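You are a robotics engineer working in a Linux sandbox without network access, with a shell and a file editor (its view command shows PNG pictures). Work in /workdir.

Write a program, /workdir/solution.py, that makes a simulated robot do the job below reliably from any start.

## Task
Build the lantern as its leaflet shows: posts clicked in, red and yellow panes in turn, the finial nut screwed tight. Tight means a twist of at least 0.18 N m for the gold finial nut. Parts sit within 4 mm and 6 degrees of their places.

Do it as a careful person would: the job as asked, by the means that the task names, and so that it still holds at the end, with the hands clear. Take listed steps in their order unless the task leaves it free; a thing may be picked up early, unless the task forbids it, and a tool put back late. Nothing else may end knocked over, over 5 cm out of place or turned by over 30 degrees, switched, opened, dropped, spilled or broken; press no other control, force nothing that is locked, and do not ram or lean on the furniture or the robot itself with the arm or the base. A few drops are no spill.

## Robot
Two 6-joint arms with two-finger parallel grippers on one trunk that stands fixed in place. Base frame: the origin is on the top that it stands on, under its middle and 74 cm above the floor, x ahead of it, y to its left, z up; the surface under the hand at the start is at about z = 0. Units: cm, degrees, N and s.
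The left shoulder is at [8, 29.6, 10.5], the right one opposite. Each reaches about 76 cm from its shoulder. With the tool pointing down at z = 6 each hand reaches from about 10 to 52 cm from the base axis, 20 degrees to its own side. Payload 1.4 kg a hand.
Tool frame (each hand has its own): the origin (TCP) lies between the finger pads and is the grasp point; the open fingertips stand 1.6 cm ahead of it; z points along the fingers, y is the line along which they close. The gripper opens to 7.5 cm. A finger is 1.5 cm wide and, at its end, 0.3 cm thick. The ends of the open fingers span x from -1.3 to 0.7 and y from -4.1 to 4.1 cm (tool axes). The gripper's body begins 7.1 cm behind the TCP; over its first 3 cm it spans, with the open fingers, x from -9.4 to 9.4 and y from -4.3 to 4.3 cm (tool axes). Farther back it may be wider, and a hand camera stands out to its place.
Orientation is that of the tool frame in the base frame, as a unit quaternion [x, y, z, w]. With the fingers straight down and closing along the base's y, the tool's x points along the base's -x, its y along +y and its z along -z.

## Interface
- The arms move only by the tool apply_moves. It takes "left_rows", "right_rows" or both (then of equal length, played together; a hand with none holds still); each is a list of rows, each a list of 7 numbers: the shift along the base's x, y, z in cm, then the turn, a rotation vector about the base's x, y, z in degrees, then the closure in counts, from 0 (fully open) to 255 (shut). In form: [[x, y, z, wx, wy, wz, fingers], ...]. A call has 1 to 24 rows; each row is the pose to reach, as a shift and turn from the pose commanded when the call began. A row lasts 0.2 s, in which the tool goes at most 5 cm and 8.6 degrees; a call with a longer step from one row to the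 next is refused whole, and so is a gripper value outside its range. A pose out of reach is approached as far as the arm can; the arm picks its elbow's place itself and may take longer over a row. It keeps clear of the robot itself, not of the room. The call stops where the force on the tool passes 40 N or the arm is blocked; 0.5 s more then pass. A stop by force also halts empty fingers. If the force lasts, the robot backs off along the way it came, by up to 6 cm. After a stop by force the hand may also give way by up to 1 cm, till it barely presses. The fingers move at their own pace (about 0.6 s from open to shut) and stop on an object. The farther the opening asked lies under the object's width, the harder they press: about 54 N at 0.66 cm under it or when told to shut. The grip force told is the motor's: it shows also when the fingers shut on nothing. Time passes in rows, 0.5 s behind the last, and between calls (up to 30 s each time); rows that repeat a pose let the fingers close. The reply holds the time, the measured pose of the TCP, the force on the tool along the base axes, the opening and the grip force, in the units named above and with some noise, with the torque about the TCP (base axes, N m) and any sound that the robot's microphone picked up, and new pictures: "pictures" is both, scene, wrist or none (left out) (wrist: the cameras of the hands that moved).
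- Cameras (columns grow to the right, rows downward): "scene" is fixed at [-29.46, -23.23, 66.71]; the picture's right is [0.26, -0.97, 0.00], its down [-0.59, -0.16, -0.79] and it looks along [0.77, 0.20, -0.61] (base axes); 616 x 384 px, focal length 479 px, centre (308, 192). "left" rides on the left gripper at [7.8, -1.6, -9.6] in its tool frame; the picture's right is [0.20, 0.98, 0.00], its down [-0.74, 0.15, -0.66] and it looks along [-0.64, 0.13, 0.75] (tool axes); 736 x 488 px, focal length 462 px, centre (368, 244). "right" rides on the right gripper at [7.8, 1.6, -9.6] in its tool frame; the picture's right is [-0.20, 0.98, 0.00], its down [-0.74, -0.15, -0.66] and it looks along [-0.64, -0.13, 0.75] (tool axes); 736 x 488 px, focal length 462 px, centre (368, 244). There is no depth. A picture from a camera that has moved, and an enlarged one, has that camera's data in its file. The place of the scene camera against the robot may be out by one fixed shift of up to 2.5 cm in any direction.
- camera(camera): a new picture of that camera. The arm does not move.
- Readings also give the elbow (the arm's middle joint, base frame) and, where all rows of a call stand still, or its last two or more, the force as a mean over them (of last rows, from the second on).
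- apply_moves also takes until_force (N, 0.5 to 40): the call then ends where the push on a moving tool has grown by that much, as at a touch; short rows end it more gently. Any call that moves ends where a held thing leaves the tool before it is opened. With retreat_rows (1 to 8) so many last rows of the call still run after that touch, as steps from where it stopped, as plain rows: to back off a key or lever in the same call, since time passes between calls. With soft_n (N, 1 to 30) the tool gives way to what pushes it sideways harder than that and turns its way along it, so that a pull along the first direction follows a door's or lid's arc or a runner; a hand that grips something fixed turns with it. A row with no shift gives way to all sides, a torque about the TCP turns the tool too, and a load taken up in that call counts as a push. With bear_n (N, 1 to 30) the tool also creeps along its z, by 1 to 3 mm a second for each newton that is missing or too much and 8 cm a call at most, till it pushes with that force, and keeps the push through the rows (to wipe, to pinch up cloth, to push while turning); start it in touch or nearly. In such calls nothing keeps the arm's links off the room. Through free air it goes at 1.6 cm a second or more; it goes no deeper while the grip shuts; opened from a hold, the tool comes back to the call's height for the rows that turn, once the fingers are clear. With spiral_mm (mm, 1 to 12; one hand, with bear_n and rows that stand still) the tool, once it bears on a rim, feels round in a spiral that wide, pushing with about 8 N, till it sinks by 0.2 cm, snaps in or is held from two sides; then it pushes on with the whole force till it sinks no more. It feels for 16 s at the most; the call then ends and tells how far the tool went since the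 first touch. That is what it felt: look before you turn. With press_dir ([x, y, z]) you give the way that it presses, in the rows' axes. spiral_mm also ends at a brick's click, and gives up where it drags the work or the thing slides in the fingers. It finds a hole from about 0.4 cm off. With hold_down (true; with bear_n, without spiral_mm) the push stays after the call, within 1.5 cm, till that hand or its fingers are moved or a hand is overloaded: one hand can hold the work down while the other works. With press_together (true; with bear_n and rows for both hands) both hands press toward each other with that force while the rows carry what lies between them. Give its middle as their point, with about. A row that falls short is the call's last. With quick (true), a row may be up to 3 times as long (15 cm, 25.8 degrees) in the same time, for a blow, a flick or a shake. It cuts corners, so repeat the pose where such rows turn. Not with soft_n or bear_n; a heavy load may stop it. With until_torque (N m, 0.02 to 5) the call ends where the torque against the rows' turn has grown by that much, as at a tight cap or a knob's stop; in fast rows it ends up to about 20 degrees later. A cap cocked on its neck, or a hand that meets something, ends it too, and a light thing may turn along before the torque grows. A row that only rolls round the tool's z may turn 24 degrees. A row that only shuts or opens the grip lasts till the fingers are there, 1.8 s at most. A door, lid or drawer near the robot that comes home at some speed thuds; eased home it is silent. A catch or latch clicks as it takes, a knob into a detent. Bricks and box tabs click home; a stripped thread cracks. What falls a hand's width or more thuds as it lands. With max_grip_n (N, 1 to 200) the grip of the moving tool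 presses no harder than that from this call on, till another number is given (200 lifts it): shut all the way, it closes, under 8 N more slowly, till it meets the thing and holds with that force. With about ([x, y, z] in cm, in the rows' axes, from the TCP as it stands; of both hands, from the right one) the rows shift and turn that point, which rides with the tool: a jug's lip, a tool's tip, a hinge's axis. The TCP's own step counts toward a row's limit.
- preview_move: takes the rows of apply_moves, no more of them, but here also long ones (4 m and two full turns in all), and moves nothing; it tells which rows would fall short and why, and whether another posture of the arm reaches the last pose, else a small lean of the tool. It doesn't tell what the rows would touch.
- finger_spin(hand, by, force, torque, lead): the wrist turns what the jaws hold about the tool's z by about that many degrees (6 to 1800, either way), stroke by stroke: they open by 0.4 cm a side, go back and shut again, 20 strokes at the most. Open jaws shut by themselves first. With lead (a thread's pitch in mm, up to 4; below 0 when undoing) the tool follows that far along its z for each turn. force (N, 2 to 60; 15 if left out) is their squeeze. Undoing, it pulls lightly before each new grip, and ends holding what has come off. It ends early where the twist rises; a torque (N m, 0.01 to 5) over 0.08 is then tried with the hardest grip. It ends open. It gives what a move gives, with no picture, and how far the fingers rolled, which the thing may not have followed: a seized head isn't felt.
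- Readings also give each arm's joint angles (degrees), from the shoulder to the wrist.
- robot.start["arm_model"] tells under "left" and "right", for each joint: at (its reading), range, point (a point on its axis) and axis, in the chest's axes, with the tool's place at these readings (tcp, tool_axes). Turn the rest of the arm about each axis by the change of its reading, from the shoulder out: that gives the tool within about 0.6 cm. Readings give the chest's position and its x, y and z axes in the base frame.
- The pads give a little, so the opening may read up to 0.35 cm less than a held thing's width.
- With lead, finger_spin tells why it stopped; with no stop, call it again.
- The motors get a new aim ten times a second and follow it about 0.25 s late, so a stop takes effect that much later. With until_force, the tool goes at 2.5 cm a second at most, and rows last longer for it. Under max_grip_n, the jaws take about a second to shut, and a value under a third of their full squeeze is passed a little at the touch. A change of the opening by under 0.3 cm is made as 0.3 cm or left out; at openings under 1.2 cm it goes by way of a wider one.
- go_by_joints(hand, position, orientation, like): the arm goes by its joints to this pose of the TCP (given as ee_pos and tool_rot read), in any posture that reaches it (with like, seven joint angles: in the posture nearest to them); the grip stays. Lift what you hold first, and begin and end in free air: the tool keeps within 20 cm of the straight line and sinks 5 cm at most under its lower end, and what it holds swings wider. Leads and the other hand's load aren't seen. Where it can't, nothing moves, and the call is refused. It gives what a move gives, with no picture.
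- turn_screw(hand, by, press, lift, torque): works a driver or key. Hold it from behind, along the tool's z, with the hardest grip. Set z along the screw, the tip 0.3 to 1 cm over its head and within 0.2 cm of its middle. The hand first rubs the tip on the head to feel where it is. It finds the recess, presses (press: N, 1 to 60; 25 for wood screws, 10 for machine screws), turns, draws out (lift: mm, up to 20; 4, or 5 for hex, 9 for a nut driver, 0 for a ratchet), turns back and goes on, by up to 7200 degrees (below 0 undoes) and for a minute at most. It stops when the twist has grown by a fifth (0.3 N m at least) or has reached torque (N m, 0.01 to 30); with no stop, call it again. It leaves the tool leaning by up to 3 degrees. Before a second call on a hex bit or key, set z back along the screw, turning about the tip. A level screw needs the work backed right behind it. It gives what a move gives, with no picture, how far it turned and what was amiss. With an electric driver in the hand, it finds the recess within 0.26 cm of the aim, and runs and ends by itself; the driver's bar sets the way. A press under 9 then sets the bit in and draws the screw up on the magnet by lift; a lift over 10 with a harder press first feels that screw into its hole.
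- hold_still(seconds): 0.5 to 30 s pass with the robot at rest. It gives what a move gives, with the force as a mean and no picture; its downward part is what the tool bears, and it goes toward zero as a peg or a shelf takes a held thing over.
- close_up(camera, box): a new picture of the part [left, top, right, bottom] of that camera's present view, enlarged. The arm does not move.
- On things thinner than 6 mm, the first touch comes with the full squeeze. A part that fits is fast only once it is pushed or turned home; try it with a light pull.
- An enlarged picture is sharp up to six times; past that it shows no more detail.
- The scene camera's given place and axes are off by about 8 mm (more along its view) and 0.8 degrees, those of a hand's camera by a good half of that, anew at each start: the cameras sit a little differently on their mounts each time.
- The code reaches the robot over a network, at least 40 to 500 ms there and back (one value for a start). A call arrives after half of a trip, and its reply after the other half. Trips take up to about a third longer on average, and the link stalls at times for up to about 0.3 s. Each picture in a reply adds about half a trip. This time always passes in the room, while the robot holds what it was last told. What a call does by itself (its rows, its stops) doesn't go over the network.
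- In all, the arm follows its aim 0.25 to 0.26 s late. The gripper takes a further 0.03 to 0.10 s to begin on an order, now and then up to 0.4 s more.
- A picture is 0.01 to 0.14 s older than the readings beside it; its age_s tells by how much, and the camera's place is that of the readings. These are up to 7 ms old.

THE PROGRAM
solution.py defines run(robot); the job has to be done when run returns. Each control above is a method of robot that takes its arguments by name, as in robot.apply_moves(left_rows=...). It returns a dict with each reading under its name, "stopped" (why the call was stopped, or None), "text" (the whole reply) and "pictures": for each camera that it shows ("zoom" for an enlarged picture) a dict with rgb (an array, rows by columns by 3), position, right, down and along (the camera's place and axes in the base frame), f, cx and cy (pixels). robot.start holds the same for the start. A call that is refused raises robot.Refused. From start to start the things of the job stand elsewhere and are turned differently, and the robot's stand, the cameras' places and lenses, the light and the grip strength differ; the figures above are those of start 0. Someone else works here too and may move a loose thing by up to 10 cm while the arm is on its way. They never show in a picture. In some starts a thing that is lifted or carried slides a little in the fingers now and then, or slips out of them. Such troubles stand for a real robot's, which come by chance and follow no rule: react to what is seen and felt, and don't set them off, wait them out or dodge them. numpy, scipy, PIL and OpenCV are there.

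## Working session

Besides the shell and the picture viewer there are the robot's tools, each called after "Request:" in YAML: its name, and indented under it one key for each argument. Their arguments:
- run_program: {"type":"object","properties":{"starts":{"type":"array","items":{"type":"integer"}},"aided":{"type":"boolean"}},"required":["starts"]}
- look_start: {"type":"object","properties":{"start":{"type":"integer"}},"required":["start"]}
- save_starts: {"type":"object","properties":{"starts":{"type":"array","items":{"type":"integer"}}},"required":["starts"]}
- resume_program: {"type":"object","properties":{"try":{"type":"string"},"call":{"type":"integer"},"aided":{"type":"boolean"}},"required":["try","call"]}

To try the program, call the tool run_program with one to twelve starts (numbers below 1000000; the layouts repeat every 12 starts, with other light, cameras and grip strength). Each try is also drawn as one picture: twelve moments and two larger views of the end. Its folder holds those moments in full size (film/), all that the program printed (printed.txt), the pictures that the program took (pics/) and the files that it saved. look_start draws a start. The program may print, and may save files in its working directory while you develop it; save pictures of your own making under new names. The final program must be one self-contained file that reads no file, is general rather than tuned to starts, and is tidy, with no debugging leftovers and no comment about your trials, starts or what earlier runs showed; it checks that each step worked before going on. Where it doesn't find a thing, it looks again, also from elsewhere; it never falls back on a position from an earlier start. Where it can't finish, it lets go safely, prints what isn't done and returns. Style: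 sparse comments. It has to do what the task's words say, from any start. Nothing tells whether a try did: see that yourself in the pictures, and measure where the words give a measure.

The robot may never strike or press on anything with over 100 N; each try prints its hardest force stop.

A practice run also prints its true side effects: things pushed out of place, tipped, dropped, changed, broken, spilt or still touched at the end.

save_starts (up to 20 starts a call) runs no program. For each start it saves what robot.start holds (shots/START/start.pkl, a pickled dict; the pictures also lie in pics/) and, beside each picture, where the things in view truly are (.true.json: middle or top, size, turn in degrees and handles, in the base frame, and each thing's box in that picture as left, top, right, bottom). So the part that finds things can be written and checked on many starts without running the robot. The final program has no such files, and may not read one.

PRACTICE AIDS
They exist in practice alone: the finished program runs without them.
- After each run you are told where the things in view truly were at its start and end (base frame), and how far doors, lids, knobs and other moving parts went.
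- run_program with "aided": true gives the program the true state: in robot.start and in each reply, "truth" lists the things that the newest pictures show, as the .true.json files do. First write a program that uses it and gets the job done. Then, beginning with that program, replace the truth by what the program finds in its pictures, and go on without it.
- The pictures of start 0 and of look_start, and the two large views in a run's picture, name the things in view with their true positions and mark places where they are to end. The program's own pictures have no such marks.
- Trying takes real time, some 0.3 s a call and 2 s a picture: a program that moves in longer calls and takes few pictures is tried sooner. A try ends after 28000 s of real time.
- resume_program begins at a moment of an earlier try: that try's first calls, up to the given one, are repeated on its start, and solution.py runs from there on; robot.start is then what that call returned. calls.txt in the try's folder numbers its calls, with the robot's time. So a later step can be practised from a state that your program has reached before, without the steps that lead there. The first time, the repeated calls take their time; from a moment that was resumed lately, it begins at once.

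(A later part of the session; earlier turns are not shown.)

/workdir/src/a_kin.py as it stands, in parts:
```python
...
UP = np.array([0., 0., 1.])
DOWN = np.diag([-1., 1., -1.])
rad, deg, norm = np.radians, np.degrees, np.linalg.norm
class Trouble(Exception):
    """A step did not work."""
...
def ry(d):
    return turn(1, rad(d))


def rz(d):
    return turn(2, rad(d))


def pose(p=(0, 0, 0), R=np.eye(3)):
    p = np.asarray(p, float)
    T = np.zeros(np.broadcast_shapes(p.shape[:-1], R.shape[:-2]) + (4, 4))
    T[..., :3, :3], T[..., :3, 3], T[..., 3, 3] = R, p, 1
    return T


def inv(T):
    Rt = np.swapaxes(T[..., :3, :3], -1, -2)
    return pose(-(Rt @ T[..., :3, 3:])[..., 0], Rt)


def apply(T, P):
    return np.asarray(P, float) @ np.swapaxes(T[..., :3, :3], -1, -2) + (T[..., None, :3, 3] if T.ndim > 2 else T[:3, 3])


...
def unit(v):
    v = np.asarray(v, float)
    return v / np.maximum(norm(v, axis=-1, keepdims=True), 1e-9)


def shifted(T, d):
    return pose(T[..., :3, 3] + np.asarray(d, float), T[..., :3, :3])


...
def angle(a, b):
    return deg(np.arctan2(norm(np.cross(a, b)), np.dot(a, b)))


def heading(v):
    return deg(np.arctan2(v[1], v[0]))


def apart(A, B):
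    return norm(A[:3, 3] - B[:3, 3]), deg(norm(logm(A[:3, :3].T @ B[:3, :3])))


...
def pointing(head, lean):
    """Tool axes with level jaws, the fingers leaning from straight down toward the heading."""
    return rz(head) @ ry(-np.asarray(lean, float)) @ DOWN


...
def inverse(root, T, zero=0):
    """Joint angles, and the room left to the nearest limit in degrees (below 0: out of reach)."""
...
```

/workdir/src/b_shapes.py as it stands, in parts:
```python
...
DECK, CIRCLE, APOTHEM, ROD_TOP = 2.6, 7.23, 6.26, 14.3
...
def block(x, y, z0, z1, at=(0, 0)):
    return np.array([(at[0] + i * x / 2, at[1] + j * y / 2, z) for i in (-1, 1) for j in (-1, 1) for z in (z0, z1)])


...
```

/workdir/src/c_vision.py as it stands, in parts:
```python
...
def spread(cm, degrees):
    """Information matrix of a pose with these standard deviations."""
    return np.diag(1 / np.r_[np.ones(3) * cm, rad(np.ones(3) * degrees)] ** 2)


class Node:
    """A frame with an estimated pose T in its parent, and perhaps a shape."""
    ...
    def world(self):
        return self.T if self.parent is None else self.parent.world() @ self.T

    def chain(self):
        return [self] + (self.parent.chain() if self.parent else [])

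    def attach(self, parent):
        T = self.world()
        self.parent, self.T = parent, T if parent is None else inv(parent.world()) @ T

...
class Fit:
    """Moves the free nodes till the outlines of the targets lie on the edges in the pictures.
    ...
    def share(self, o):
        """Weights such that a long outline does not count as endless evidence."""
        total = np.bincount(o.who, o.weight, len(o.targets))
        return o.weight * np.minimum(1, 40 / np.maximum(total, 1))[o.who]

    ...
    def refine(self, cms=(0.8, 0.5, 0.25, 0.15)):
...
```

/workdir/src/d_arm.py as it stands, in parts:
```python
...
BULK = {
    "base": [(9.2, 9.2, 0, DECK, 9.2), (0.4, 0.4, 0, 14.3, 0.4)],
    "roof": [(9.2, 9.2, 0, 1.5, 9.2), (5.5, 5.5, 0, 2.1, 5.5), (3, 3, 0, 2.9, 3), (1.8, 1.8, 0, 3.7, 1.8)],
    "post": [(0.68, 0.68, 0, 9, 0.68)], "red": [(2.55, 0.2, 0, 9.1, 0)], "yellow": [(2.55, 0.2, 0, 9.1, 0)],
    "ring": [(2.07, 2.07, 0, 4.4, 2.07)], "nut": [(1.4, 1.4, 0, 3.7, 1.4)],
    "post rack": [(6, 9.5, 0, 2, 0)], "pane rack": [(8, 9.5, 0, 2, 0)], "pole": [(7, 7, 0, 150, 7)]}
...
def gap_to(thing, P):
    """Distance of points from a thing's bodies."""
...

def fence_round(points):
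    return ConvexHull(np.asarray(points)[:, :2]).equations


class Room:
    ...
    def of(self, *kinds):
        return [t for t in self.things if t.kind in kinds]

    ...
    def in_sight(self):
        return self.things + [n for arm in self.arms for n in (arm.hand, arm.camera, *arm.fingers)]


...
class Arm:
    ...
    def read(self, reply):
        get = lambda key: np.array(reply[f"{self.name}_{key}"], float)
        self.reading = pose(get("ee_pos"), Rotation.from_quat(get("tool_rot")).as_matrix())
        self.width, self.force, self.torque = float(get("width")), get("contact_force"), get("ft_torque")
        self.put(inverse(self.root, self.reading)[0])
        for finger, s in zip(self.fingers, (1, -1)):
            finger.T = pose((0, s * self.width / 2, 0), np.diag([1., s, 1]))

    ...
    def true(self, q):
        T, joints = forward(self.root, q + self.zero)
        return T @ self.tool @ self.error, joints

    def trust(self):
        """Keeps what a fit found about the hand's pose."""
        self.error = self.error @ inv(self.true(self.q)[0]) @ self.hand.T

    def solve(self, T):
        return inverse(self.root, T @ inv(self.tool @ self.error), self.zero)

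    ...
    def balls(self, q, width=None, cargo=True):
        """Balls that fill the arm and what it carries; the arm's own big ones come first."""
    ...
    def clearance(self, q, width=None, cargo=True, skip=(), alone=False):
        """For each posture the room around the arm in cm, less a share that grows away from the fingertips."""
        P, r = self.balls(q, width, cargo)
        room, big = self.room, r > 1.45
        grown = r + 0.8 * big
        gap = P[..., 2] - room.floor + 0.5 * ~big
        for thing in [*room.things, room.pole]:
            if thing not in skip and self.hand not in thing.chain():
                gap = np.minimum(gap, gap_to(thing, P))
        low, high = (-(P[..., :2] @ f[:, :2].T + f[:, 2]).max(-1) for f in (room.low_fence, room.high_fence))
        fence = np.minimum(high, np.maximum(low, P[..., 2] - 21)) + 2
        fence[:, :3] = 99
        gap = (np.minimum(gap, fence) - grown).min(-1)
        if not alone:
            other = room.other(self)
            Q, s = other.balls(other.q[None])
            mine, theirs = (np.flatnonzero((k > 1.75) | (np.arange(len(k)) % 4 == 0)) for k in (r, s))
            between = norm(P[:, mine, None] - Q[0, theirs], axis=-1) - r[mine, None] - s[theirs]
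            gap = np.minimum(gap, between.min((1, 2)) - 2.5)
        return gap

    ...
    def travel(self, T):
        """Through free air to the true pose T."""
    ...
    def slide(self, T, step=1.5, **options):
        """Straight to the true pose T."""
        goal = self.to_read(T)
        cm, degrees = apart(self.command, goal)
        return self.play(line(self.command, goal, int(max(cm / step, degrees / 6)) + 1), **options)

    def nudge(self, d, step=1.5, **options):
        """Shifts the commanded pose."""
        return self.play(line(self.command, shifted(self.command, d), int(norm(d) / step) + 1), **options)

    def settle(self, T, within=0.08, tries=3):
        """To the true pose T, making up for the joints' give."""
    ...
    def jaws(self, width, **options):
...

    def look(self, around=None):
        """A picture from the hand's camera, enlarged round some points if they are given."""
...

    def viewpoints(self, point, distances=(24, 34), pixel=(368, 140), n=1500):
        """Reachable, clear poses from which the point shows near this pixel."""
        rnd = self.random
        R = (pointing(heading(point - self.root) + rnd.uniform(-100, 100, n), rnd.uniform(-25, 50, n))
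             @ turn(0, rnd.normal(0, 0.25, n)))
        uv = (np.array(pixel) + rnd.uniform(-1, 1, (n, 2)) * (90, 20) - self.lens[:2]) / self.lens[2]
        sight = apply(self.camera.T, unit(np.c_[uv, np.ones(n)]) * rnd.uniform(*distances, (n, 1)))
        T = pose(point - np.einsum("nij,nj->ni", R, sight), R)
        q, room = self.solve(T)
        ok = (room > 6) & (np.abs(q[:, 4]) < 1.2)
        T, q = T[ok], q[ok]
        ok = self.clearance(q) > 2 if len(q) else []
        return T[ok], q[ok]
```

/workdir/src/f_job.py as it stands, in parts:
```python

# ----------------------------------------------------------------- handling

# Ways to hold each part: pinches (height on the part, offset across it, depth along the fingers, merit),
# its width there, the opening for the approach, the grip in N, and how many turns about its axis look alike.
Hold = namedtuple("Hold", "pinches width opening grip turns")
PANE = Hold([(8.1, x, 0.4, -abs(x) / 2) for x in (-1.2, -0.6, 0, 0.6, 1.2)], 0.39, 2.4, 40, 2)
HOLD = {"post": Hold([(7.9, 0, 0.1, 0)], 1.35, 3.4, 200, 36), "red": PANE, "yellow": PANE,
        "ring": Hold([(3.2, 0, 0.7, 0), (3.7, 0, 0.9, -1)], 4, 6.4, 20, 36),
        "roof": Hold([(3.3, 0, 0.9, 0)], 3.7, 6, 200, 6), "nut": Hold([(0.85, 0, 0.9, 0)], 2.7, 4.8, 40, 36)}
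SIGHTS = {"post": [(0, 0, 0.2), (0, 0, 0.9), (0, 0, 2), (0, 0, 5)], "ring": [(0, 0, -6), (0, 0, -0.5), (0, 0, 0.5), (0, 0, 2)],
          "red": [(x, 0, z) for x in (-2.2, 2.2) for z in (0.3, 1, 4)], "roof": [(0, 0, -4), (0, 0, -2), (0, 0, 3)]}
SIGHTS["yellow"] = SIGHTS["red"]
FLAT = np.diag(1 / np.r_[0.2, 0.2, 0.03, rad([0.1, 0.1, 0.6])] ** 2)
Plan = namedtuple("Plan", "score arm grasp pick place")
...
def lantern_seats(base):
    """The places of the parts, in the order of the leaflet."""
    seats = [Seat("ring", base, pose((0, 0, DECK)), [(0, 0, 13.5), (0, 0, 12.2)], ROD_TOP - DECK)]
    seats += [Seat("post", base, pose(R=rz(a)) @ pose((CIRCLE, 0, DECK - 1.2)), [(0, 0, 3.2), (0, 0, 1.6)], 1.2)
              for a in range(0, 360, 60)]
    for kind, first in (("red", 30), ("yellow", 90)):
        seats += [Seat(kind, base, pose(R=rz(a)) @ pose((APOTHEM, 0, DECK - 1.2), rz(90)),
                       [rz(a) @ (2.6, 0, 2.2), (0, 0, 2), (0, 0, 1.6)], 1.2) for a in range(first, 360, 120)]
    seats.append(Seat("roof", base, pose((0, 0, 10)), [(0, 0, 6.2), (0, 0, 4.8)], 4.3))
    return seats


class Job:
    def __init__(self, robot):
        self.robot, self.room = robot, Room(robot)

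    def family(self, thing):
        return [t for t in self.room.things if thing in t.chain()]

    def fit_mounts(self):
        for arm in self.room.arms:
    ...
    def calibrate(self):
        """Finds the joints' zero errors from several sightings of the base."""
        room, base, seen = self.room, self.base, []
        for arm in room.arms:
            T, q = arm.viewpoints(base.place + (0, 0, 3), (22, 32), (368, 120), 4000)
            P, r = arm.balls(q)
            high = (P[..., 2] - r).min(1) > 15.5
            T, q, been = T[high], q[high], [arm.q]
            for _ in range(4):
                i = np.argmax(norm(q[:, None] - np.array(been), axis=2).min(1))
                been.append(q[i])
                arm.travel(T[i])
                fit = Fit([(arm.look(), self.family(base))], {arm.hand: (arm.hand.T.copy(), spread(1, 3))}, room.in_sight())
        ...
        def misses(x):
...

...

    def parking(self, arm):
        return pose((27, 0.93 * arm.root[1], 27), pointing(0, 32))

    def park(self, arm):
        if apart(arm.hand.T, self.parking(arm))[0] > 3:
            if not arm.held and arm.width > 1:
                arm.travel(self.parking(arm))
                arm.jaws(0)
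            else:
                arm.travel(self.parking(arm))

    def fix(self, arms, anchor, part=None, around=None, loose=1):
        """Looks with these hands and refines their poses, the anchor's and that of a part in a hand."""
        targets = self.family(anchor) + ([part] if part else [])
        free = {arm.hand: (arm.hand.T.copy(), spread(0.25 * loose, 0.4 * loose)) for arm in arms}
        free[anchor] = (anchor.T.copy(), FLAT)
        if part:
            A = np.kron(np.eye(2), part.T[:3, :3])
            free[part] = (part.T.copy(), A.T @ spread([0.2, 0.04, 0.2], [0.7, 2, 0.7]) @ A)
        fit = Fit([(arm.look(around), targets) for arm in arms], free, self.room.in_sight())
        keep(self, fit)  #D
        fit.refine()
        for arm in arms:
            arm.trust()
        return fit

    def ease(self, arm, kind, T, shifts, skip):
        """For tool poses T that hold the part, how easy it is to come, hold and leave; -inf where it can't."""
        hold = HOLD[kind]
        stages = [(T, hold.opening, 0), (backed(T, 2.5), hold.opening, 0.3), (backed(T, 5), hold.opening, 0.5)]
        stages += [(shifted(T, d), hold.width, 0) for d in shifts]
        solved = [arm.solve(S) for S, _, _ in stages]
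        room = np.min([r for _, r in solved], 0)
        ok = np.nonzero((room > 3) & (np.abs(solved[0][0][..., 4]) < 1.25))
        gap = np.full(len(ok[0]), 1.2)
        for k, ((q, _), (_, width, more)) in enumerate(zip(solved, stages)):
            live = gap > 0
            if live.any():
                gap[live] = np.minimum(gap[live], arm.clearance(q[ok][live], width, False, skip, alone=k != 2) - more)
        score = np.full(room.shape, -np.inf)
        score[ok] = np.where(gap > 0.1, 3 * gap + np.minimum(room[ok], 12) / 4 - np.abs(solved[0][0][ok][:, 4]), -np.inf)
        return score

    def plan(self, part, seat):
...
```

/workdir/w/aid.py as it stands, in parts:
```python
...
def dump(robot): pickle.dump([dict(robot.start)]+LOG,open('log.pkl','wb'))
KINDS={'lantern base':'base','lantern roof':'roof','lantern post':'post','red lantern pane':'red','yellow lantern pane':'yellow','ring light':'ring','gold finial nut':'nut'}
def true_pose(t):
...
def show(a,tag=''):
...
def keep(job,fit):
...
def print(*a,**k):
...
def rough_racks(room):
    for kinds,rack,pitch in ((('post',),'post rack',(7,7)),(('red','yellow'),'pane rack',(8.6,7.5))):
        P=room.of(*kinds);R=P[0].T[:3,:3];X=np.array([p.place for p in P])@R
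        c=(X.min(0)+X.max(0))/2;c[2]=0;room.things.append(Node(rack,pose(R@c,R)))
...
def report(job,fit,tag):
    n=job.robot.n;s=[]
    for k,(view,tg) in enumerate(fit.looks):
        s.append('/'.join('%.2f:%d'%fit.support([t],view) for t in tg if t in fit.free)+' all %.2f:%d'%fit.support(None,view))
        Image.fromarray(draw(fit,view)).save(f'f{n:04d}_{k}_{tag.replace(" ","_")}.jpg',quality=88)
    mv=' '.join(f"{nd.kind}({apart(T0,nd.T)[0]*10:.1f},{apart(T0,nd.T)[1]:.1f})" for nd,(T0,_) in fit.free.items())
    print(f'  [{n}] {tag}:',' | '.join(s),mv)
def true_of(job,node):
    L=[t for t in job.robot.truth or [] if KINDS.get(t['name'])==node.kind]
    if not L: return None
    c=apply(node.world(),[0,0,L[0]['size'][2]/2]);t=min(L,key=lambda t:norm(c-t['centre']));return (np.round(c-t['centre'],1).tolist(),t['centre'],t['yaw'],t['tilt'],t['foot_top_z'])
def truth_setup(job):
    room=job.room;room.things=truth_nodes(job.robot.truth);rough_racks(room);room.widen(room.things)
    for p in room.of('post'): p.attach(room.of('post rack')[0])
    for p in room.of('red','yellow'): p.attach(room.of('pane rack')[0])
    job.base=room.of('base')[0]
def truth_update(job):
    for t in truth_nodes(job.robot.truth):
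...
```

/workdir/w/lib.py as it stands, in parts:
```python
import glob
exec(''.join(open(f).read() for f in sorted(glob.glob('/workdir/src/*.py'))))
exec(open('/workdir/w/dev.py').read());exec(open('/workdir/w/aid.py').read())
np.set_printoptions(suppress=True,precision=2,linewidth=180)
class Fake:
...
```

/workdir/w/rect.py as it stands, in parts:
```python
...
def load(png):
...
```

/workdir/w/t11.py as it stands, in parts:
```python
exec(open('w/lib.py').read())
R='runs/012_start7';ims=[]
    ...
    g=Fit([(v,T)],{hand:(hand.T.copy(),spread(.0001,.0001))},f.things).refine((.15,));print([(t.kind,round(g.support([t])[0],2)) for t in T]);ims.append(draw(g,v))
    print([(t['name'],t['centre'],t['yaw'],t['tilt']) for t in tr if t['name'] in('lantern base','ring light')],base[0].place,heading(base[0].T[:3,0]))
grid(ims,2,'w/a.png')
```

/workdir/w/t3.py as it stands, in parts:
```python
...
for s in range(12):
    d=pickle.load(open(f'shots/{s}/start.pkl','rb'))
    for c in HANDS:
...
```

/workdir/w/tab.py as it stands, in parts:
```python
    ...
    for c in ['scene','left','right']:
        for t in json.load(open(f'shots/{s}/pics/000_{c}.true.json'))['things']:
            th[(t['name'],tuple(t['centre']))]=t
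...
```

View /workdir/w/a.png

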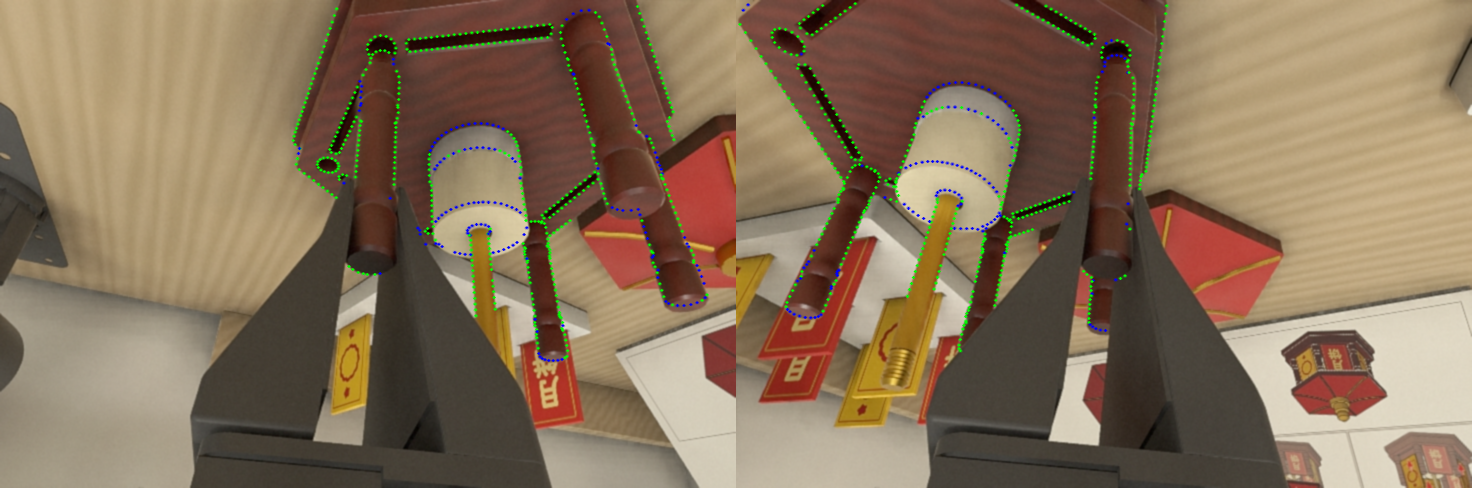

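```bash
cd /workdir
python3 - <<'E'
s=open('/workdir/src/c_vision.py').read()
s=s.replace('''        return o.weight * np.minimum(1, 40 / np.maximum(total, 1))[o.who]''','''        most = np.array([120 if t.kind == "base" else 40 for t in o.targets])
        return o.weight * np.minimum(1, most / np.maximum(total, 1))[o.who]''')
open('/workdir/src/c_vision.py','w').write(s)
s=open('/workdir/src/d_arm.py').read()
s=s.replace('''        gap = P[..., 2] - room.floor + 0.5 * ~big
        for thing in [*room.things, room.pole]:
            if thing not in skip and self.hand not in thing.chain():
                gap = np.minimum(gap, gap_to(thing, P))
''','''        gap = P[..., 2] - room.floor
        for thing in [*room.things, room.pole]:
            if thing not in skip and self.hand not in thing.chain():
                E = extent([thing])
                near = (np.abs(P - (E.max(0) + E.min(0)) / 2) < np.ptp(E, axis=0) / 2 + grown[:, None] + 4).all(-1)
                gap[near] = np.minimum(gap[near], gap_to(thing, P[near]))
''')
s=s.replace('''def fence_round(points):''','''def extent(things):
    """Corners of boxes round the things."""
    return np.concatenate([apply(t.world(), block(2 * hx, 2 * hy, z0, z1)) for t in things for hx, hy, z0, z1, _ in BULK[t.kind]])


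def fence_round(points):''')
s=s.replace('''    def viewpoints(self, point, distances=(24, 34), pixel=(368, 140), n=1500):''','''    def viewpoints(self, point, distances=(24, 34), pixel=(368, 120), sway=(90, 20), n=3000):''')
s=s.replace("rnd.uniform(-1, 1, (n, 2)) * (90, 20)","rnd.uniform(-1, 1, (n, 2)) * sway")
s=s.replace("rnd.uniform(-25, 50, n))","rnd.uniform(-30, 60, n))")
open('/workdir/src/d_arm.py','w').write(s)
E
cat > src/e_plan.py <<'E'


# ------------------------------------------------------ grasps and regrasps

class Hold:
    """One way to grip a part. Pinches: height on the part, offset across it, depth along the fingers, merit."""

    def __init__(self, pinches, width, opening, grip, leans=(-65, 65), headings=(0,), liked=10, final=True):
        self.width, self.opening, self.grip, self.final = width, opening, grip, final
        found = [(pose((x, 0, z), pointing(a, lean)) @ pose((0, 0, -depth)), merit - abs(lean - liked) / 15)
                 for z, x, depth, merit in pinches for lean in range(leans[0], leans[1] + 1, 5) for a in headings]
        self.poses, self.merit = (np.array(column) for column in zip(*found))
        self.height = pinches[0][0]


PANE_HOLDS = [Hold([(8.1, x, 0.4, -abs(x) / 2) for x in (-1.2, -0.6, 0, 0.6, 1.2)], 0.39, 2.4, 40),
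              Hold([(7.9, 0, 0.3, 0)], 5.06, 6.8, 12, headings=(90,), final=False)]
HOLDS = {"post": [Hold([(7.9, 0, 0.1, 0)], 1.35, 3.4, 200)], "red": PANE_HOLDS, "yellow": PANE_HOLDS,
         "ring": [Hold([(3.2, 0, 0.7, 0), (3.7, 0, 0.9, -1)], 4, 6.4, 20)],
         "roof": [Hold([(3.3, 0, 0.9, 0)], 3.7, 6, 200, headings=(0, 15, 30, 45))],
         "nut": [Hold([(1, 0, 1, 0)], 2.7, 4.8, 40, (0, 0)),
                 Hold([(0.8, 0, 1, 0)], 2.7, 4.8, 30, (-140, 140), final=False, liked=0)]}
TURNS = {"post": 36, "red": 2, "yellow": 2, "ring": 36, "roof": 6, "nut": 36}
LYING_NUT = pose((0, 0, 1.35), ry(101))
Plan = namedtuple("Plan", "score arm hold pick place seat")


def alike(kind):
    """The turns about a part's axis that change nothing."""
    return pose(R=rz(np.arange(TURNS[kind]) * 360 / TURNS[kind]))


def backed(T, cm):
    return T @ pose((0, 0, -cm))


class Seat:
    """A place for a part, on a holder or on the table.

    way: shifts from there on the way in. mouth: how much higher the part rests if it misses.
    poses: the part's allowed poses in the seat's frame. settled: the pose that it takes once let go.
    """

    def __init__(self, kind, holder, T, way, mouth=0, poses=None, settled=None):
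        self.kind, self.holder, self.node = kind, holder, Node(None, T, holder)
        self.way, self.mouth, self.settled, self.part = np.array(way, float), mouth, settled, None
        self.poses = alike(kind) if poses is None else poses

    def shifts(self):
        return self.way @ self.holder.world()[:3, :3].T if self.holder else self.way


def lantern_seats(base):
    """The places of the parts, in the order of the leaflet."""
    seats = [Seat("ring", base, pose((0, 0, DECK)), [(0, 0, 13.5), (0, 0, 12.2)], ROD_TOP - DECK)]
    seats += [Seat("post", base, pose(R=rz(a)) @ pose((CIRCLE, 0, 1.4)), [(0, 0, 3.2), (0, 0, 1.6)], 1.2)
              for a in range(0, 360, 60)]
    for kind, first in (("red", 30), ("yellow", 90)):
        seats += [Seat(kind, base, pose(R=rz(a)) @ pose((APOTHEM, 0, 1.1), rz(90)),
                       [rz(a) @ (2.6, 0, 2.5), (0, 0, 2.3), (0, 0, 1.9)], 1.5) for a in range(first, 360, 120)]
    return seats + [Seat("roof", base, pose((0, 0, 10)), [(0, 0, 6.2), (0, 0, 4.8)], 4.3),
                    Seat("nut", base, pose((0, 0, ROD_TOP - 0.3)), [(0, 0, 1.8), (0, 0, 0.7)], 0.3)]


def rack_seats(rack):
    if rack.kind == "post rack":
        return [Seat("post", rack, pose((x, y, 0.8)), [(0, 0, 3.2), (0, 0, 1.6)], 1.2) for x in (-3.5, 3.5) for y in (-7, 0, 7)]
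    return [Seat("red", rack, pose((x, y, 0.5)), [(0, 0, 3.5), (0, 0, 1.9)], 1.5) for x in (-4.3, 4.3) for y in (-7.5, 0, 7.5)]


def parking(arm):
    return pose((27, 0.93 * arm.root[1], 27), pointing(0, 32))


class Planner:
    """Chooses arm and grasp, and where no single grasp will do, a place to set the part down in between."""

    def __init__(self, room, part):
        self.room, self.part = room, part

    def ease(self, arm, hold, T, shifts):
        """For tool poses T that hold the part, how easy it is to come, hold and leave; -inf where it can't."""
        stages = [(T, hold.opening, 0), (backed(T, 2.5), hold.opening, 0.3), (backed(T, 5), hold.opening, 0.5)]
        stages += [(shifted(T, d), hold.width, 0) for d in shifts]
        solved = [arm.solve(S) for S, _, _ in stages]
        room = np.min([r for _, r in solved], 0)
        ok = np.nonzero((room > 3) & (np.abs(solved[0][0][..., 4]) < 1.25) & (T[..., 2, 2] < -0.2))
        gap = np.full(len(ok[0]), 1.2)
        for k, ((q, _), (_, width, more)) in enumerate(zip(solved, stages)):
            live = gap > 0.05
            if live.any():
                gap[live] = np.minimum(gap[live], arm.clearance(q[ok][live], width, False, [self.part], k != 2) - more)
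        score = np.full(room.shape, -np.inf)
        score[ok] = np.where(gap > 0.05, 3 * gap + np.minimum(room[ok], 12) / 4 - np.abs(solved[0][0][ok][:, 4]), -np.inf)
        return score

    def options(self, poses, shifts=((0, 0, 1.5), (0, 0, 3)), among=None, final=False):
        """For each arm and hold: the ease of each grasp with the part in the best of these poses, and the tool's pose."""
        found = {}
        for arm in self.room.arms:
            other = self.room.other(arm)
            here = other.q
            other.put(other.solve(parking(other))[0])
            for hold in HOLDS[self.part.kind]:
                T = poses[None] @ hold.poses[:, None]
                score = np.full(T.shape[:2], -np.inf)
                wanted = np.isfinite(among[arm, hold][0]) if among else np.ones(len(T), bool)
                if wanted.any() and (hold.final or not final):
                    score[wanted] = self.ease(arm, hold, T[wanted], shifts)
                found[arm, hold] = score.max(1), T[np.arange(len(T)), score.argmax(1)]
            other.put(here)
        return found

    def link(self, picks, places, seat):
        plans = []
        for (arm, hold), (a, pick) in picks.items():
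            b, place = places[arm, hold]
            k = np.argmax(hold.merit + a + b)
            plans.append(Plan(hold.merit[k] + a[k] + b[k], arm, hold, pick[k], place[k], seat))
        return max(plans, key=lambda plan: plan.score)

    def into(self, seat, picks=None, final=False):
        return self.options(seat.node.world() @ seat.poses, seat.shifts(), picks, final)

    def out_of(self, T):
        return self.options(T @ alike(self.part.kind))

    def direct(self, seat):
        self.picks = self.out_of(self.part.world())
        return self.link(self.picks, self.into(seat, self.picks, True), seat)

    def detour(self, seat, spares):
        """The first move of the best chain of two or three."""
        end, stops = self.into(seat, final=True), []
        for spare in spares:
            leave = self.out_of(spare.node.world() @ (spare.poses[0] if spare.settled is None else spare.settled))
            stops.append((self.link(self.picks, self.into(spare, self.picks), spare), leave, self.link(leave, end, seat).score))
        chains = [(min(first.score, last) + first.score / 9, first) for first, _, last in stops]
        if max((score for score, _ in chains), default=-np.inf) < 2:
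            for second, _, last in stops:
                if np.isfinite(last):
                    come = self.into(second.seat)
                    chains += [(min(first.score, self.link(leave, come, None).score, last) + first.score / 9 - 2, first)
                               for first, leave, _ in stops]
        score, first = max(chains, key=lambda chain: chain[0], default=(-np.inf, None))
        return first and first._replace(score=score)

    def free_spots(self, n=5):
        """Places on the table with room round them, within easy reach."""
        room = self.room
        P = np.stack(np.meshgrid(np.arange(12, 50, 2.), np.arange(-36, 37, 2.), [0.5]), -1).reshape(-1, 3)
        gap = np.min([gap_to(t, P) - 2 * (t.kind != "pole") * (extent([t])[:, 2].max() > 5)
                      for t in [*room.things, room.pole] if t is not self.part], 0)
        gap = np.minimum(gap, -(P[:, :2] @ room.low_fence[:, :2].T + room.low_fence[:, 2]).max(1) - 2)
        reach = np.min([np.abs(norm(P[:, :2] - arm.root[:2], axis=1) - 31) for arm in room.arms], 0)
        score, spots = np.where(gap > 3, np.minimum(gap, 9) - np.maximum(reach - 5, 0) / 2, -np.inf), []
        while len(spots) < n and np.isfinite(score.max()):
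            spots.append(P[np.argmax(score)] * (1, 1, 0))
            score[norm(P - spots[-1], axis=1) < 7] = -np.inf
        return spots

    def table_seats(self):
        kind, seats, way = self.part.kind, [], [(0, 0, 3), (0, 0, 1)]
        for spot in self.free_spots():
            if kind != "nut":
                seats.append(Seat(kind, None, pose(spot), way))
                continue
            tipped = np.array([pose((0, 0, 1.37 * abs(np.sin(rad(t)))), rz(a) @ ry(t)) for t in (-26, 26) for a in range(0, 360, 15)])
            seats.append(Seat(kind, None, pose(spot), way, poses=tipped, settled=np.eye(4)))
            arm = min(self.room.arms, key=lambda arm: norm(spot - arm.root))
            seats.append(Seat(kind, None, pose(spot, rz(heading(arm.root - spot))), way, poses=LYING_NUT @ pose(R=rz([0, 180]))))
        return seats
E
python3 - <<'E'
s=open('/workdir/src/f_job.py').read()
cal=s[s.index('class Job:'):s.index('    def parking(self')].replace("(22, 32), (368, 120), 4000)","(22, 32), n=4000)")
new='''

# ----------------------------------------------------------------- handling

# Points that the watching hand should see, from the mouth of each seat.
SIGHTS = {"post": [(0, 0, 0.2), (0, 0, 0.9), (0, 0, 2), (0, 0, 5)], "ring": [(0, 0, -6), (0, 0, -0.5), (0, 0, 0.5), (0, 0, 2)],
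          "red": [(x, 0, z) for x in (-2.2, 2.2) for z in (0.3, 1, 4, 8)], "roof": [(0, 0, -11), (0, 0, -7), (0, 0, 3)],
          "nut": [(0, 0, -0.4), (0, 0, 0.5), (0, 0, 1.5), (0, 0, 3)]}
SIGHTS["yellow"] = SIGHTS["red"]
FLAT = spread([0.15, 0.15, 0.03], [0.1, 0.1, 0.6])


'''+cal+'''    def park(self, arm):
        if apart(arm.hand.T, parking(arm))[0] > 3:
            arm.travel(parking(arm))
        if not arm.held and arm.closure < 255:
            arm.jaws(0)

    def in_grip(self, part):
        """What is known of a part's pose in the fingers: it can slide and swing between them."""
        A = np.kron(np.eye(2), part.T[:3, :3])
        cov = np.linalg.inv(A.T @ spread([0.2, 0.04, 0.2], [0.7, 0.5, 0.7]) @ A)
        about, pinch = part.T[1, :3], inv(part.T)[:3, 3]
        swing = rad(3) * np.r_[np.cross(pinch, about), about]
        cov[5, 5] += rad(4) ** 2 * (part.kind == "roof")
        return np.linalg.inv(cov + np.outer(swing, swing))

    def fix(self, arms, anchor, part=None, cm=0.8):
        """Looks with these hands and refines their poses, the anchor's and that of a part in a hand."""
        targets = self.family(anchor) + ([part] if part else [])
        free = {arm.hand: (arm.hand.T.copy(), spread(0.4 * cm, 0.6 * cm)) for arm in arms}
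        for thing in targets:
            if thing is part:
                free[part] = (part.T.copy(), self.in_grip(part))
            elif thing.parent:
                free[thing] = (thing.rest, spread(0.1, 1))
            else:
                A = np.kron(np.eye(2), thing.T[:3, :3])
                free[thing] = (thing.T.copy(), A.T @ FLAT @ A)
        around = np.concatenate([extent([t]) + d for t in targets for d in (-1.5, 1.5)])
        fit = Fit([(arm.look(around), targets) for arm in arms], free, self.room.in_sight())
        keep(self, fit)  #D
        fit.refine([c for c in (1.8, 1.2, 0.8, 0.5) if c <= cm] + [0.25, 0.15])
        for arm in arms:
            arm.trust()
        return fit

    def watch(self, arm, points, poses):
        """Sets the other hand where its camera sees the points while this one works at the poses."""
        other, here = self.room.other(arm), arm.q
        T, q = other.viewpoints(points.mean(0), (22, 50), (368, 120), (220, 60), 7000)
        T, q = np.r_[other.hand.T[None], T[:500]], np.r_[other.q[None], q[:500]]
        gap = np.full(len(q), 9.)
        for posture in arm.solve(np.array(poses))[0]:
            arm.put(posture)
            gap = np.minimum(gap, other.clearance(q))
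        B, r = arm.balls(arm.q[None], cargo=False)
        across = arm.hand.T[:3, 1]
        arm.put(here)
        camera = T @ other.camera.T
        C = apply(inv(camera), points)
        uv = other.lens[:2] + other.lens[2] * C[..., :2] / np.maximum(C[..., 2:], 1)
        shown = (uv > 30).all(2) & (uv[..., 0] < 700) & (uv[..., 1] < np.minimum(150 + np.abs(uv[..., 0] - 380), 450))
        sight = points + unit(camera[:, None, :3, 3] - points)[:, None] * np.arange(1, 22, 0.4)[:, None, None]
        for k in range(len(q)):
            shown[k] &= (norm(sight[k, ::2, :, None] - B[0], axis=-1) > r + 0.2).all((0, 2))
        for thing in self.room.things:
            if arm.hand not in thing.chain():
                shown &= (gap_to(thing, sight) > 0.1).all(1) | (gap_to(thing, points) < 0)
        way = unit(points.mean(0) - camera[:, :3, 3])
        P, s = other.balls(q)
        score = (8 * shown.mean(1) + 4 * np.abs(way @ across) - norm(C.mean(1), axis=1) / 20 - 2 * np.abs(way[:, 2] + 0.55)
                 + np.minimum(gap, 4) / 2 + np.minimum((P[..., 2] - s).min(1), 16) / 5)
        score[0] += 0.5
        score[gap < 1.5] = -np.inf
        i = np.argmax(score)
        print("  watch", i, len(q), shown[i].mean().round(2), gap[i].round(1), score[i].round(1), way[i].round(2), abs(way[i] @ across).round(2))  #D
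        if score[i] == -np.inf:
            self.park(other)
        elif i:
            other.travel(T[i])

    def choose(self, seat):
        """The part to take for this seat, and the plan for its next move."""
        planners = [Planner(self.room, part) for part in self.room.of(seat.kind) if part.parent is not self.base]
        plans = [planner.direct(seat) for planner in planners]
        if max(plan.score for plan in plans) < 2:
            for k, planner in enumerate(planners):
                spares = [s for s in self.spares if s.part is None and TURNS[s.kind] == TURNS[seat.kind]]
                plan = planner.detour(seat, spares if seat.kind in ("post", "red", "yellow") else planner.table_seats())
                if plan and plan.score - 3 > plans[k].score:
                    plans[k] = plan._replace(score=plan.score - 3)
        k = np.argmax([plan.score for plan in plans])
        if plans[k].score == -np.inf:
            raise Trouble(f"no way to grasp the {seat.kind} and bring it in")
        return planners[k].part, plans[k]

    def take(self, part, plan):
        arm, hold = plan.arm, plan.hold
        anchor, grasp = part.chain()[-1], inv(part.world()) @ plan.pick
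        self.park(self.room.other(arm))
        arm.jaws(hold.opening)
        arm.travel(backed(plan.pick, 5))
        fit = self.fix([arm], anchor, cm=1.2)
        report(self, fit, "pre " + part.kind)  #D
        arm.slide(backed(part.world() @ grasp, 1.5))
        arm.settle(backed(part.world() @ grasp, 1.5), 0.15, 1)
        fit = self.fix([arm], anchor, cm=0.5)
        report(self, fit, "at " + part.kind)  #D
        arm.settle(part.world() @ grasp, 0.1, 3)
        arm.jaws(0, max_grip_n=hold.grip)
        show(arm, "closed")  #D
        for seat in self.spares:
            if seat.part is part:
                seat.part = None
        part.attach(arm.hand)
        part.T[1, 3] -= apply(part.T, (0, 0, hold.height))[1]
        arm.held = part
        arm.nudge((0, 0, 3), 0.7)

    def aim(self, part, plan):
        """A function that gives the tool's pose with the part at a shift from its seat."""
        seat = plan.seat
        now = inv(seat.node.world()) @ plan.place @ part.T
        wanted = min(seat.poses, key=lambda T: apart(T, now)[1])
        if TURNS[part.kind] > 6:
            wanted = wanted @ pose(R=rz(heading((inv(wanted) @ now)[:3, 0])))
        return lambda d=(0, 0, 0): shifted(seat.node.world() @ wanted @ inv(part.T), d)

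    def hover(self, part, plan, goal):
        """Brings the part just over the mouth of its seat, by what both hands see."""
        arm, seat = plan.arm, plan.seat
        for _ in range(4):
            arm.settle(goal(seat.shifts()[-1]), 0.1, 2)
            before = arm.hand.T[:3, 3] - goal(seat.shifts()[-1])[:3, 3]
            fit = self.fix([arm, self.room.other(arm)], seat.holder, part, 0.5)
            report(self, fit, "hover " + part.kind)  #D
            cm, degrees = apart(arm.hand.T, goal(seat.shifts()[-1]))
            print("  miss", round(cm, 2), round(degrees, 1), true_of(self, part), true_of(self, seat.holder))  #D
            if norm(arm.hand.T[:3, 3] - goal(seat.shifts()[-1])[:3, 3] - before) < 0.25 and degrees < 2:
                break
        arm.settle(goal(seat.shifts()[-1]), 0.06, 3)

    def lower(self, arm, goal, z, step=0.4):
        """Lowers the part to z over its seat; tells whether it followed."""
        lag, force = arm.reading[2, 3] - arm.command[2, 3], arm.force[2]
        d = goal((0, 0, z))[:3, 3] - arm.hand.T[:3, 3]
        arm.nudge(d, step)
        show(arm, f"lower {z:.1f} at {(arm.hand.T - goal())[:3, 3].round(2)}")  #D
        return arm.reading[2, 3] - arm.command[2, 3] - lag < 0.3 or arm.force[2] - force < 4

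    def enter(self, part, plan, goal):
        arm, seat = plan.arm, plan.seat
        for _ in range(5):
            self.hover(part, plan, goal)
            if self.lower(arm, goal, max(seat.mouth - 0.8, 0)):
                return
            arm.slide(goal(seat.shifts()[-1]), 0.5)
        raise Trouble(f"the {part.kind} does not go in")

    def click(self, arm):
        for _ in range(9):
            arm.nudge((0, 0, -0.4), 0.2)
            show(arm, "press")  #D
            if "snap" in arm.reply["text"]:
                return True
            if arm.reply["stopped"]:
                break
        return False

    def put(self, part, plan):
        arm, seat, goal = plan.arm, plan.seat, self.aim(part, plan)
        arm.travel(goal(seat.shifts()[0]))
        if seat.holder:
            points = apply(seat.node.world(), np.array(SIGHTS[part.kind]) + (0, 0, seat.mouth))
            self.watch(arm, points, [backed(goal(), 5), goal(), *map(goal, seat.shifts())])
            fit = self.fix([arm, self.room.other(arm)], seat.holder, part, 1.2)
            report(self, fit, "over " + part.kind)  #D
            if len(seat.way) > 2:
                arm.settle(goal(seat.shifts()[0]), 0.15, 2)
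            for d in seat.shifts()[1:]:
                arm.slide(goal(d), 0.8)
            self.enter(part, plan, goal)
        else:
            arm.slide(goal(seat.shifts()[-1]))
        if part.kind == "nut" and seat.holder:
            return
        if part.kind == "post" and seat.holder is self.base:
            self.lower(arm, goal, 0)
            if "snap" not in arm.reply["text"]:
                self.click(arm)
            arm.slide(goal((0, 0, -0.1)), 0.5)
        else:
            self.lower(arm, goal, -0.1 if seat.holder else -0.2, 0.6)
        arm.jaws(plan.hold.opening)
        arm.held, seat.part = None, part
        T = goal() @ part.T if seat.settled is None else seat.node.world() @ seat.settled
        part.parent, part.T = None, T
        part.attach(seat.holder)
        part.rest = part.T.copy()
        arm.slide(backed(arm.hand.T, 5))
'''
open('/workdir/src/f_job.py','w').write(new)
a=open('/workdir/w/aid.py').read()
a=a.replace("    job.base=room.of('base')[0]\n","""    job.base=room.of('base')[0];job.spares=[s for r in room.of('post rack','pane rack') for s in rack_seats(r)]
    for s in job.spares: s.part=min(room.of('post','red','yellow'),key=lambda p:norm(p.place-s.node.place));s.part.rest=s.part.T.copy()
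""")
a=a.replace("""def true_of(job,node):
""","""def true_of(job,node):
    if node is None: return None
""").replace("for t in tg if t in fit.free)","for t in tg if t.parent is None or t.parent.kind=='palm')").replace("in fit.free.items())","in fit.free.items() if nd.parent is None or nd.parent.kind=='palm')")
a=a.replace("return (np.round(c-t['centre'],1).tolist(),t['centre'],t['yaw'],t['tilt'],t['foot_top_z'])","return (np.round(c-t['centre'],1).tolist(),t['centre'],t['yaw'],t['tilt'])")
open('/workdir/w/aid.py','w').write(a)
E
cat > w/t2.py <<'E'
exec(open('w/lib.py').read())
import sys
def setup(s):
    d=pickle.load(open(f'shots/{s}/start.pkl','rb'));r=Fake(d);T={}
    for c in ('left','right','scene'):
        for t in json.load(open(f'shots/{s}/pics/000_{c}.true.json'))['things']: T[t['name'],tuple(t['centre'])]=t
    r.truth=list(T.values());job=Job(r);truth_setup(job)
    for a in job.room.arms: a.put(a.solve(parking(a))[0])
    return job
for s in map(int,sys.argv[1:]):
    try: job=setup(s)
    except Exception as e: print(s,'setup',repr(e));continue
    room=job.room;out=[];t0=time.time()
    for seat in lantern_seats(job.base):
        for k in range(4):
            t=time.time()
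            try: part,p=job.choose(seat)
            except (Trouble,ValueError) as e: out.append(f'{seat.kind}:NONE');break
            out.append(f"{seat.kind[:2] if p.seat is seat else '~'+seat.kind[:2]}{p.arm.name[0].upper()}{p.score:.0f}/{angle(p.place[:3,2],-UP):.0f}"+(f'({time.time()-t:.0f}s)' if time.time()-t>3 else ''))
            T=p.place@inv(p.pick)@part.world() if p.seat.settled is None else p.seat.node.world()@p.seat.settled
            for sp in job.spares:
                if sp.part is part: sp.part=None
            part.parent,part.T=None,T;part.attach(p.seat.holder);p.seat.part=part
            if p.seat is seat: break
    print(s,f'{time.time()-t0:.0f}s',' '.join(out),flush=True)
E
(python3 w/t2.py 0 1 2 3 4 5 > w/o1.txt 2>&1 & python3 w/t2.py 6 7 8 9 10 11 > w/o2.txt 2>&1; wait); cat w/o1.txt w/o2.txt
```

```text
0 12s riR10/25 poR13/15 poR13/10 poR13/10 poR12/5 poR12/25 poR10/40 reL11/30 reR6/35 ~reR2/65 reR10/40 yeL10/40 ~yeR7/55 yeR10/35 yeL9/45 roR11/35 nut:NONE
1 9s riL8/40 poL13/15 poL13/10 poL13/15 poL11/25 poR12/30 poL12/20 reR11/10 reR6/5 reR11/20 yeR11/10 yeR8/15 ~yeR7/30 yeR10/10 roR12/20 nut:NONE
2 5s riR9/30 poL12/20 poL13/15 poL12/15 poL12/5 post:NONE post:NONE reR11/10 reR11/10 reR10/15 yeR11/10 yeR9/25 yeR3/25 roR12/20 nut:NONE
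3 6s riL9/25 poL12/20 poL12/30 poL12/20 poL13/15 poL12/10 post:NONE reR11/10 reR9/25 ~reR10/15 reR12/10 yeR11/10 yeR10/25 ~yeR7/30 yeR10/10 roR12/20 nut:NONE
4 11s ~riL7/35 riR9/35 poL13/10 poL13/10 poL12/20 poL11/30 poL12/25 poL13/15 reR12/20 reR10/10 reR7/15 yeR11/15 yeR11/30 yeR4/40 roR12/20 nut:NONE
5 4s ring:NONE poR11/35 poL11/35 poL12/20 poL13/15 post:NONE post:NONE reR11/20 reR11/10 reR3/5 yeR9/10 yeR11/30 ~yeR7/25 yeR11/30 roR12/20 nut:NONE
6 7s riR9/25 poR13/15 poL13/15 poL13/15 poR11/30 poR11/35 post:NONE reR10/20 reR11/10 reR11/15 yeR11/10 yeR5/20 yeR10/35 roR12/20 nut:NONE
7 10s riR9/25 poR12/25 poR12/30 poL12/25 poL13/15 poL13/15 poL12/25 reR12/10 reR6/10 ~reR10/30 reR12/10 yeR10/20 yeR11/10 ~yeR7/30 yeR10/10 roR12/20 nut:NONE
8 10s riL8/40 poL13/10 poR12/25 poL12/20 poL12/25 poL13/20 poL13/15 reL4/60 reR6/0 reR12/20 yellow:NONE yeR11/10 yeR8/25 roR12/20 nut:NONE
9 9s riR9/25 poL13/15 poL12/25 poL13/20 poL13/15 poL13/10 poL13/10 reR10/10 reR11/20 reR11/10 yeR12/10 yeR7/25 ~yeR7/30 yeR11/10 roR12/20 nut:NONE
10 8s riL8/40 poL13/10 poL13/10 poL13/15 poL12/25 poR12/25 poR10/45 reR11/10 reR7/15 ~reR10/25 reR11/10 yeR10/10 yeR9/20 ~yeR7/30 yeR10/10 roR12/20 nut:NONE
11 12s ring:NONE poR13/15 poR13/15 poR13/15 poR13/10 poR13/10 poR13/20 reL11/35 reR7/30 reR3/60 yeL9/45 yeR8/45 yeR5/45 roR12/30 nut:NONE
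```

```bash
cd /workdir && cat > w/t12.py <<'E'
exec(open('w/lib.py').read())
root=np.array([6,-30,10.5]);r=np.arange(8,60,.5)
for lean in (0,3,6,10,20):
  for z in (15.3,16.4,17.5):
    out=[]
    for roll in (0,45,90):
        T=pose(np.c_[r+6,0*r-30,0*r+z],ry(-lean)@rz(roll)@DOWN);q,room=inverse(root,T)
        out.append(tuple((r[room>m].min(),r[room>m].max()) if (room>m).any() else None for m in (0,2)))
    print(lean,z,str(out).replace('np.float64',''))
E
python3 w/t12.py; python3 - <<'E'
import pickle
d=pickle.load(open('/workdir/shots/0/start.pkl','rb'));print(d['arm_model']['right']['range'])
E
```

```text
0 15.3 [(((11.0), (33.5)), ((13.0), (32.0))), (((12.0), (35.0)), ((14.0), (33.0))), (((14.5), (38.0)), ((17.0), (36.0)))]
0 16.4 [(((13.5), (31.0)), ((16.5), (28.5))), (((14.5), (32.5)), ((17.5), (29.5))), (((17.5), (35.5)), ((20.5), (32.5)))]
0 17.5 [(((17.5), (27.0)), None), (((18.5), (28.5)), None), (((21.5), (31.5)), None)]
3 15.3 [(((10.0), (36.5)), ((11.5), (35.5))), (((10.5), (38.0)), ((12.5), (36.5))), (((13.0), (41.0)), ((15.0), (40.0)))]
3 16.4 [(((12.0), (34.5)), ((14.0), (33.0))), (((12.5), (36.0)), ((15.0), (34.0))), (((15.0), (39.0)), ((17.5), (37.5)))]
3 17.5 [(((14.5), (32.0)), ((17.5), (29.5))), (((15.5), (33.5)), ((18.5), (31.0))), (((18.0), (37.0)), ((20.5), (34.5)))]
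6 15.3 [(((9.0), (39.5)), ((10.5), (38.5))), (((10.0), (40.5)), ((11.5), (39.5))), (((12.0), (44.0)), ((13.5), (43.0)))]
6 16.4 [(((10.5), (37.5)), ((12.5), (36.5))), (((11.5), (39.0)), ((13.0), (38.0))), (((14.0), (42.5)), ((15.5), (41.5)))]
6 17.5 [(((12.5), (35.5)), ((15.0), (34.0))), (((13.5), (37.0)), ((15.5), (35.5))), (((15.5), (40.5)), ((17.5), (39.0)))]
10 15.3 [(((8.0), (42.5)), ((9.5), (41.5))), (((9.0), (44.0)), ((10.0), (43.0))), (((11.0), (47.5)), ((12.5), (46.5)))]
10 16.4 [(((9.5), (41.0)), ((11.0), (40.0))), (((10.0), (42.5)), ((11.5), (41.5))), (((12.5), (46.0)), ((14.0), (45.5)))]
10 17.5 [(((11.0), (39.5)), ((12.5), (38.5))), (((12.0), (41.0)), ((13.5), (40.0))), (((14.0), (44.5)), ((15.5), (44.0)))]
20 15.3 [(((8.0), (48.5)), ((8.5), (48.0))), (((8.0), (49.5)), ((9.0), (49.0))), (((10.0), (53.0)), ((11.0), (52.5)))]
20 16.4 [(((8.0), (47.5)), ((8.5), (47.0))), (((8.5), (49.0)), ((9.5), (48.5))), (((10.5), (52.5)), ((11.5), (52.0)))]
20 17.5 [(((8.5), (46.5)), ((9.5), (46.0))), (((9.5), (48.0)), ((10.5), (47.5))), (((11.5), (51.5)), ((12.5), (51.0)))]
[[-148.0, 173.0], [-88.0, 118.0], [0.0, 0.0], [2.0, 175.0], [-88.0, 88.0], [2.0, 178.0], [-118.0, 118.0]]
```

Request:
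save_starts:
  starts: [12,13,14,15,16,17,18,19,20,21,22,23,24,25,26,27,28,29,30,31]

```text
shots/12: start.pkl, pics/000_scene.true.json, pics/000_right.true.json, pics/000_left.true.json
shots/13: start.pkl, pics/000_scene.true.json, pics/000_right.true.json, pics/000_left.true.json
shots/14: start.pkl, pics/000_scene.true.json, pics/000_right.true.json, pics/000_left.true.json
shots/15: start.pkl, pics/000_scene.true.json, pics/000_right.true.json, pics/000_left.true.json
shots/16: start.pkl, pics/000_scene.true.json, pics/000_right.true.json, pics/000_left.true.json
shots/17: start.pkl, pics/000_scene.true.json, pics/000_right.true.json, pics/000_left.true.json
shots/18: start.pkl, pics/000_scene.true.json, pics/000_right.true.json, pics/000_left.true.json
shots/19: start.pkl, pics/000_scene.true.json, pics/000_right.true.json, pics/000_left.true.json
shots/20: start.pkl, pics/000_scene.true.json, pics/000_right.true.json, pics/000_left.true.json
shots/21: start.pkl, pics/000_scene.true.json, pics/000_right.true.json, pics/000_left.true.json
shots/22: start.pkl, pics/000_scene.true.json, pics/000_right.true.json, pics/000_left.true.json
shots/23: start.pkl, pics/000_scene.true.json, pics/000_right.true.json, pics/000_left.true.json
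shots/24: start.pkl, pics/000_scene.true.json, pics/000_right.true.json, pics/000_left.true.json
shots/25: start.pkl, pics/000_scene.true.json, pics/000_right.true.json, pics/000_left.true.json
shots/26: start.pkl, pics/000_scene.true.json, pics/000_right.true.json, pics/000_left.true.json
shots/27: start.pkl, pics/000_scene.true.json, pics/000_right.true.json, pics/000_left.true.json
shots/28: start.pkl, pics/000_scene.true.json, pics/000_right.true.json, pics/000_left.true.json
shots/29: start.pkl, pics/000_scene.true.json, pics/000_right.true.json, pics/000_left.true.json
shots/30: start.pkl, pics/000_scene.true.json, pics/000_right.true.json, pics/000_left.true.json
shots/31: start.pkl, pics/000_scene.true.json, pics/000_right.true.json, pics/000_left.true.json
```

```bash
cd /workdir && cat > w/layouts.py <<'E'
import json,glob,pickle,collections,numpy as np
N={'lantern base','lantern roof','lantern post','red lantern pane','yellow lantern pane','ring light','gold finial nut','post holder','pane holder'}
L={}
for s in sorted(int(p.split('/')[1]) for p in glob.glob('shots/*')):
    T=L.setdefault(s%12,[])
    for c in ('left','right','scene'):
        for t in json.load(open(f'shots/{s}/pics/000_{c}.true.json'))['things']:
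            if t['name'] in N and not any(u['name']==t['name'] and np.abs(np.subtract(u['centre'],t['centre'])).max()<1 for u in T):
                T.append({k:t[k] for k in('name','centre','yaw','tilt','size','foot_top_z')})
for s,T in L.items(): print(s,dict(collections.Counter(t['name'].replace('lantern','').strip() for t in T)))
open('w/layout_table.py','w').write('LAYOUTS='+repr(L)+'\n')
E
python3 w/layouts.py
```

```text
0 {'base': 1, 'red  pane': 3, 'yellow  pane': 3, 'ring light': 1, 'roof': 1, 'post': 6, 'gold finial nut': 1}
1 {'base': 1, 'red  pane': 3, 'yellow  pane': 3, 'ring light': 1, 'roof': 1, 'post': 6, 'gold finial nut': 1}
2 {'base': 1, 'red  pane': 3, 'yellow  pane': 3, 'ring light': 1, 'roof': 1, 'post': 6, 'gold finial nut': 1, 'pane holder': 1}
3 {'base': 1, 'red  pane': 3, 'yellow  pane': 3, 'ring light': 1, 'roof': 1, 'post': 6, 'gold finial nut': 1, 'pane holder': 1}
4 {'base': 1, 'red  pane': 3, 'yellow  pane': 3, 'ring light': 1, 'roof': 1, 'post': 6, 'gold finial nut': 1}
5 {'base': 1, 'red  pane': 3, 'yellow  pane': 3, 'roof': 1, 'post': 6, 'ring light': 1, 'gold finial nut': 1}
6 {'base': 1, 'red  pane': 3, 'yellow  pane': 3, 'ring light': 1, 'roof': 1, 'post': 5, 'gold finial nut': 1}
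7 {'base': 1, 'red  pane': 3, 'yellow  pane': 3, 'ring light': 1, 'roof': 1, 'post': 6, 'gold finial nut': 1}
8 {'base': 1, 'red  pane': 3, 'yellow  pane': 3, 'ring light': 1, 'roof': 1, 'post': 6, 'gold finial nut': 1}
9 {'base': 1, 'red  pane': 3, 'yellow  pane': 3, 'ring light': 1, 'roof': 1, 'post': 6, 'gold finial nut': 1}
10 {'base': 1, 'red  pane': 3, 'yellow  pane': 3, 'ring light': 1, 'roof': 1, 'post': 6, 'gold finial nut': 1}
11 {'base': 1, 'red  pane': 3, 'yellow  pane': 3, 'ring light': 1, 'roof': 1, 'post': 6, 'gold finial nut': 1}
```

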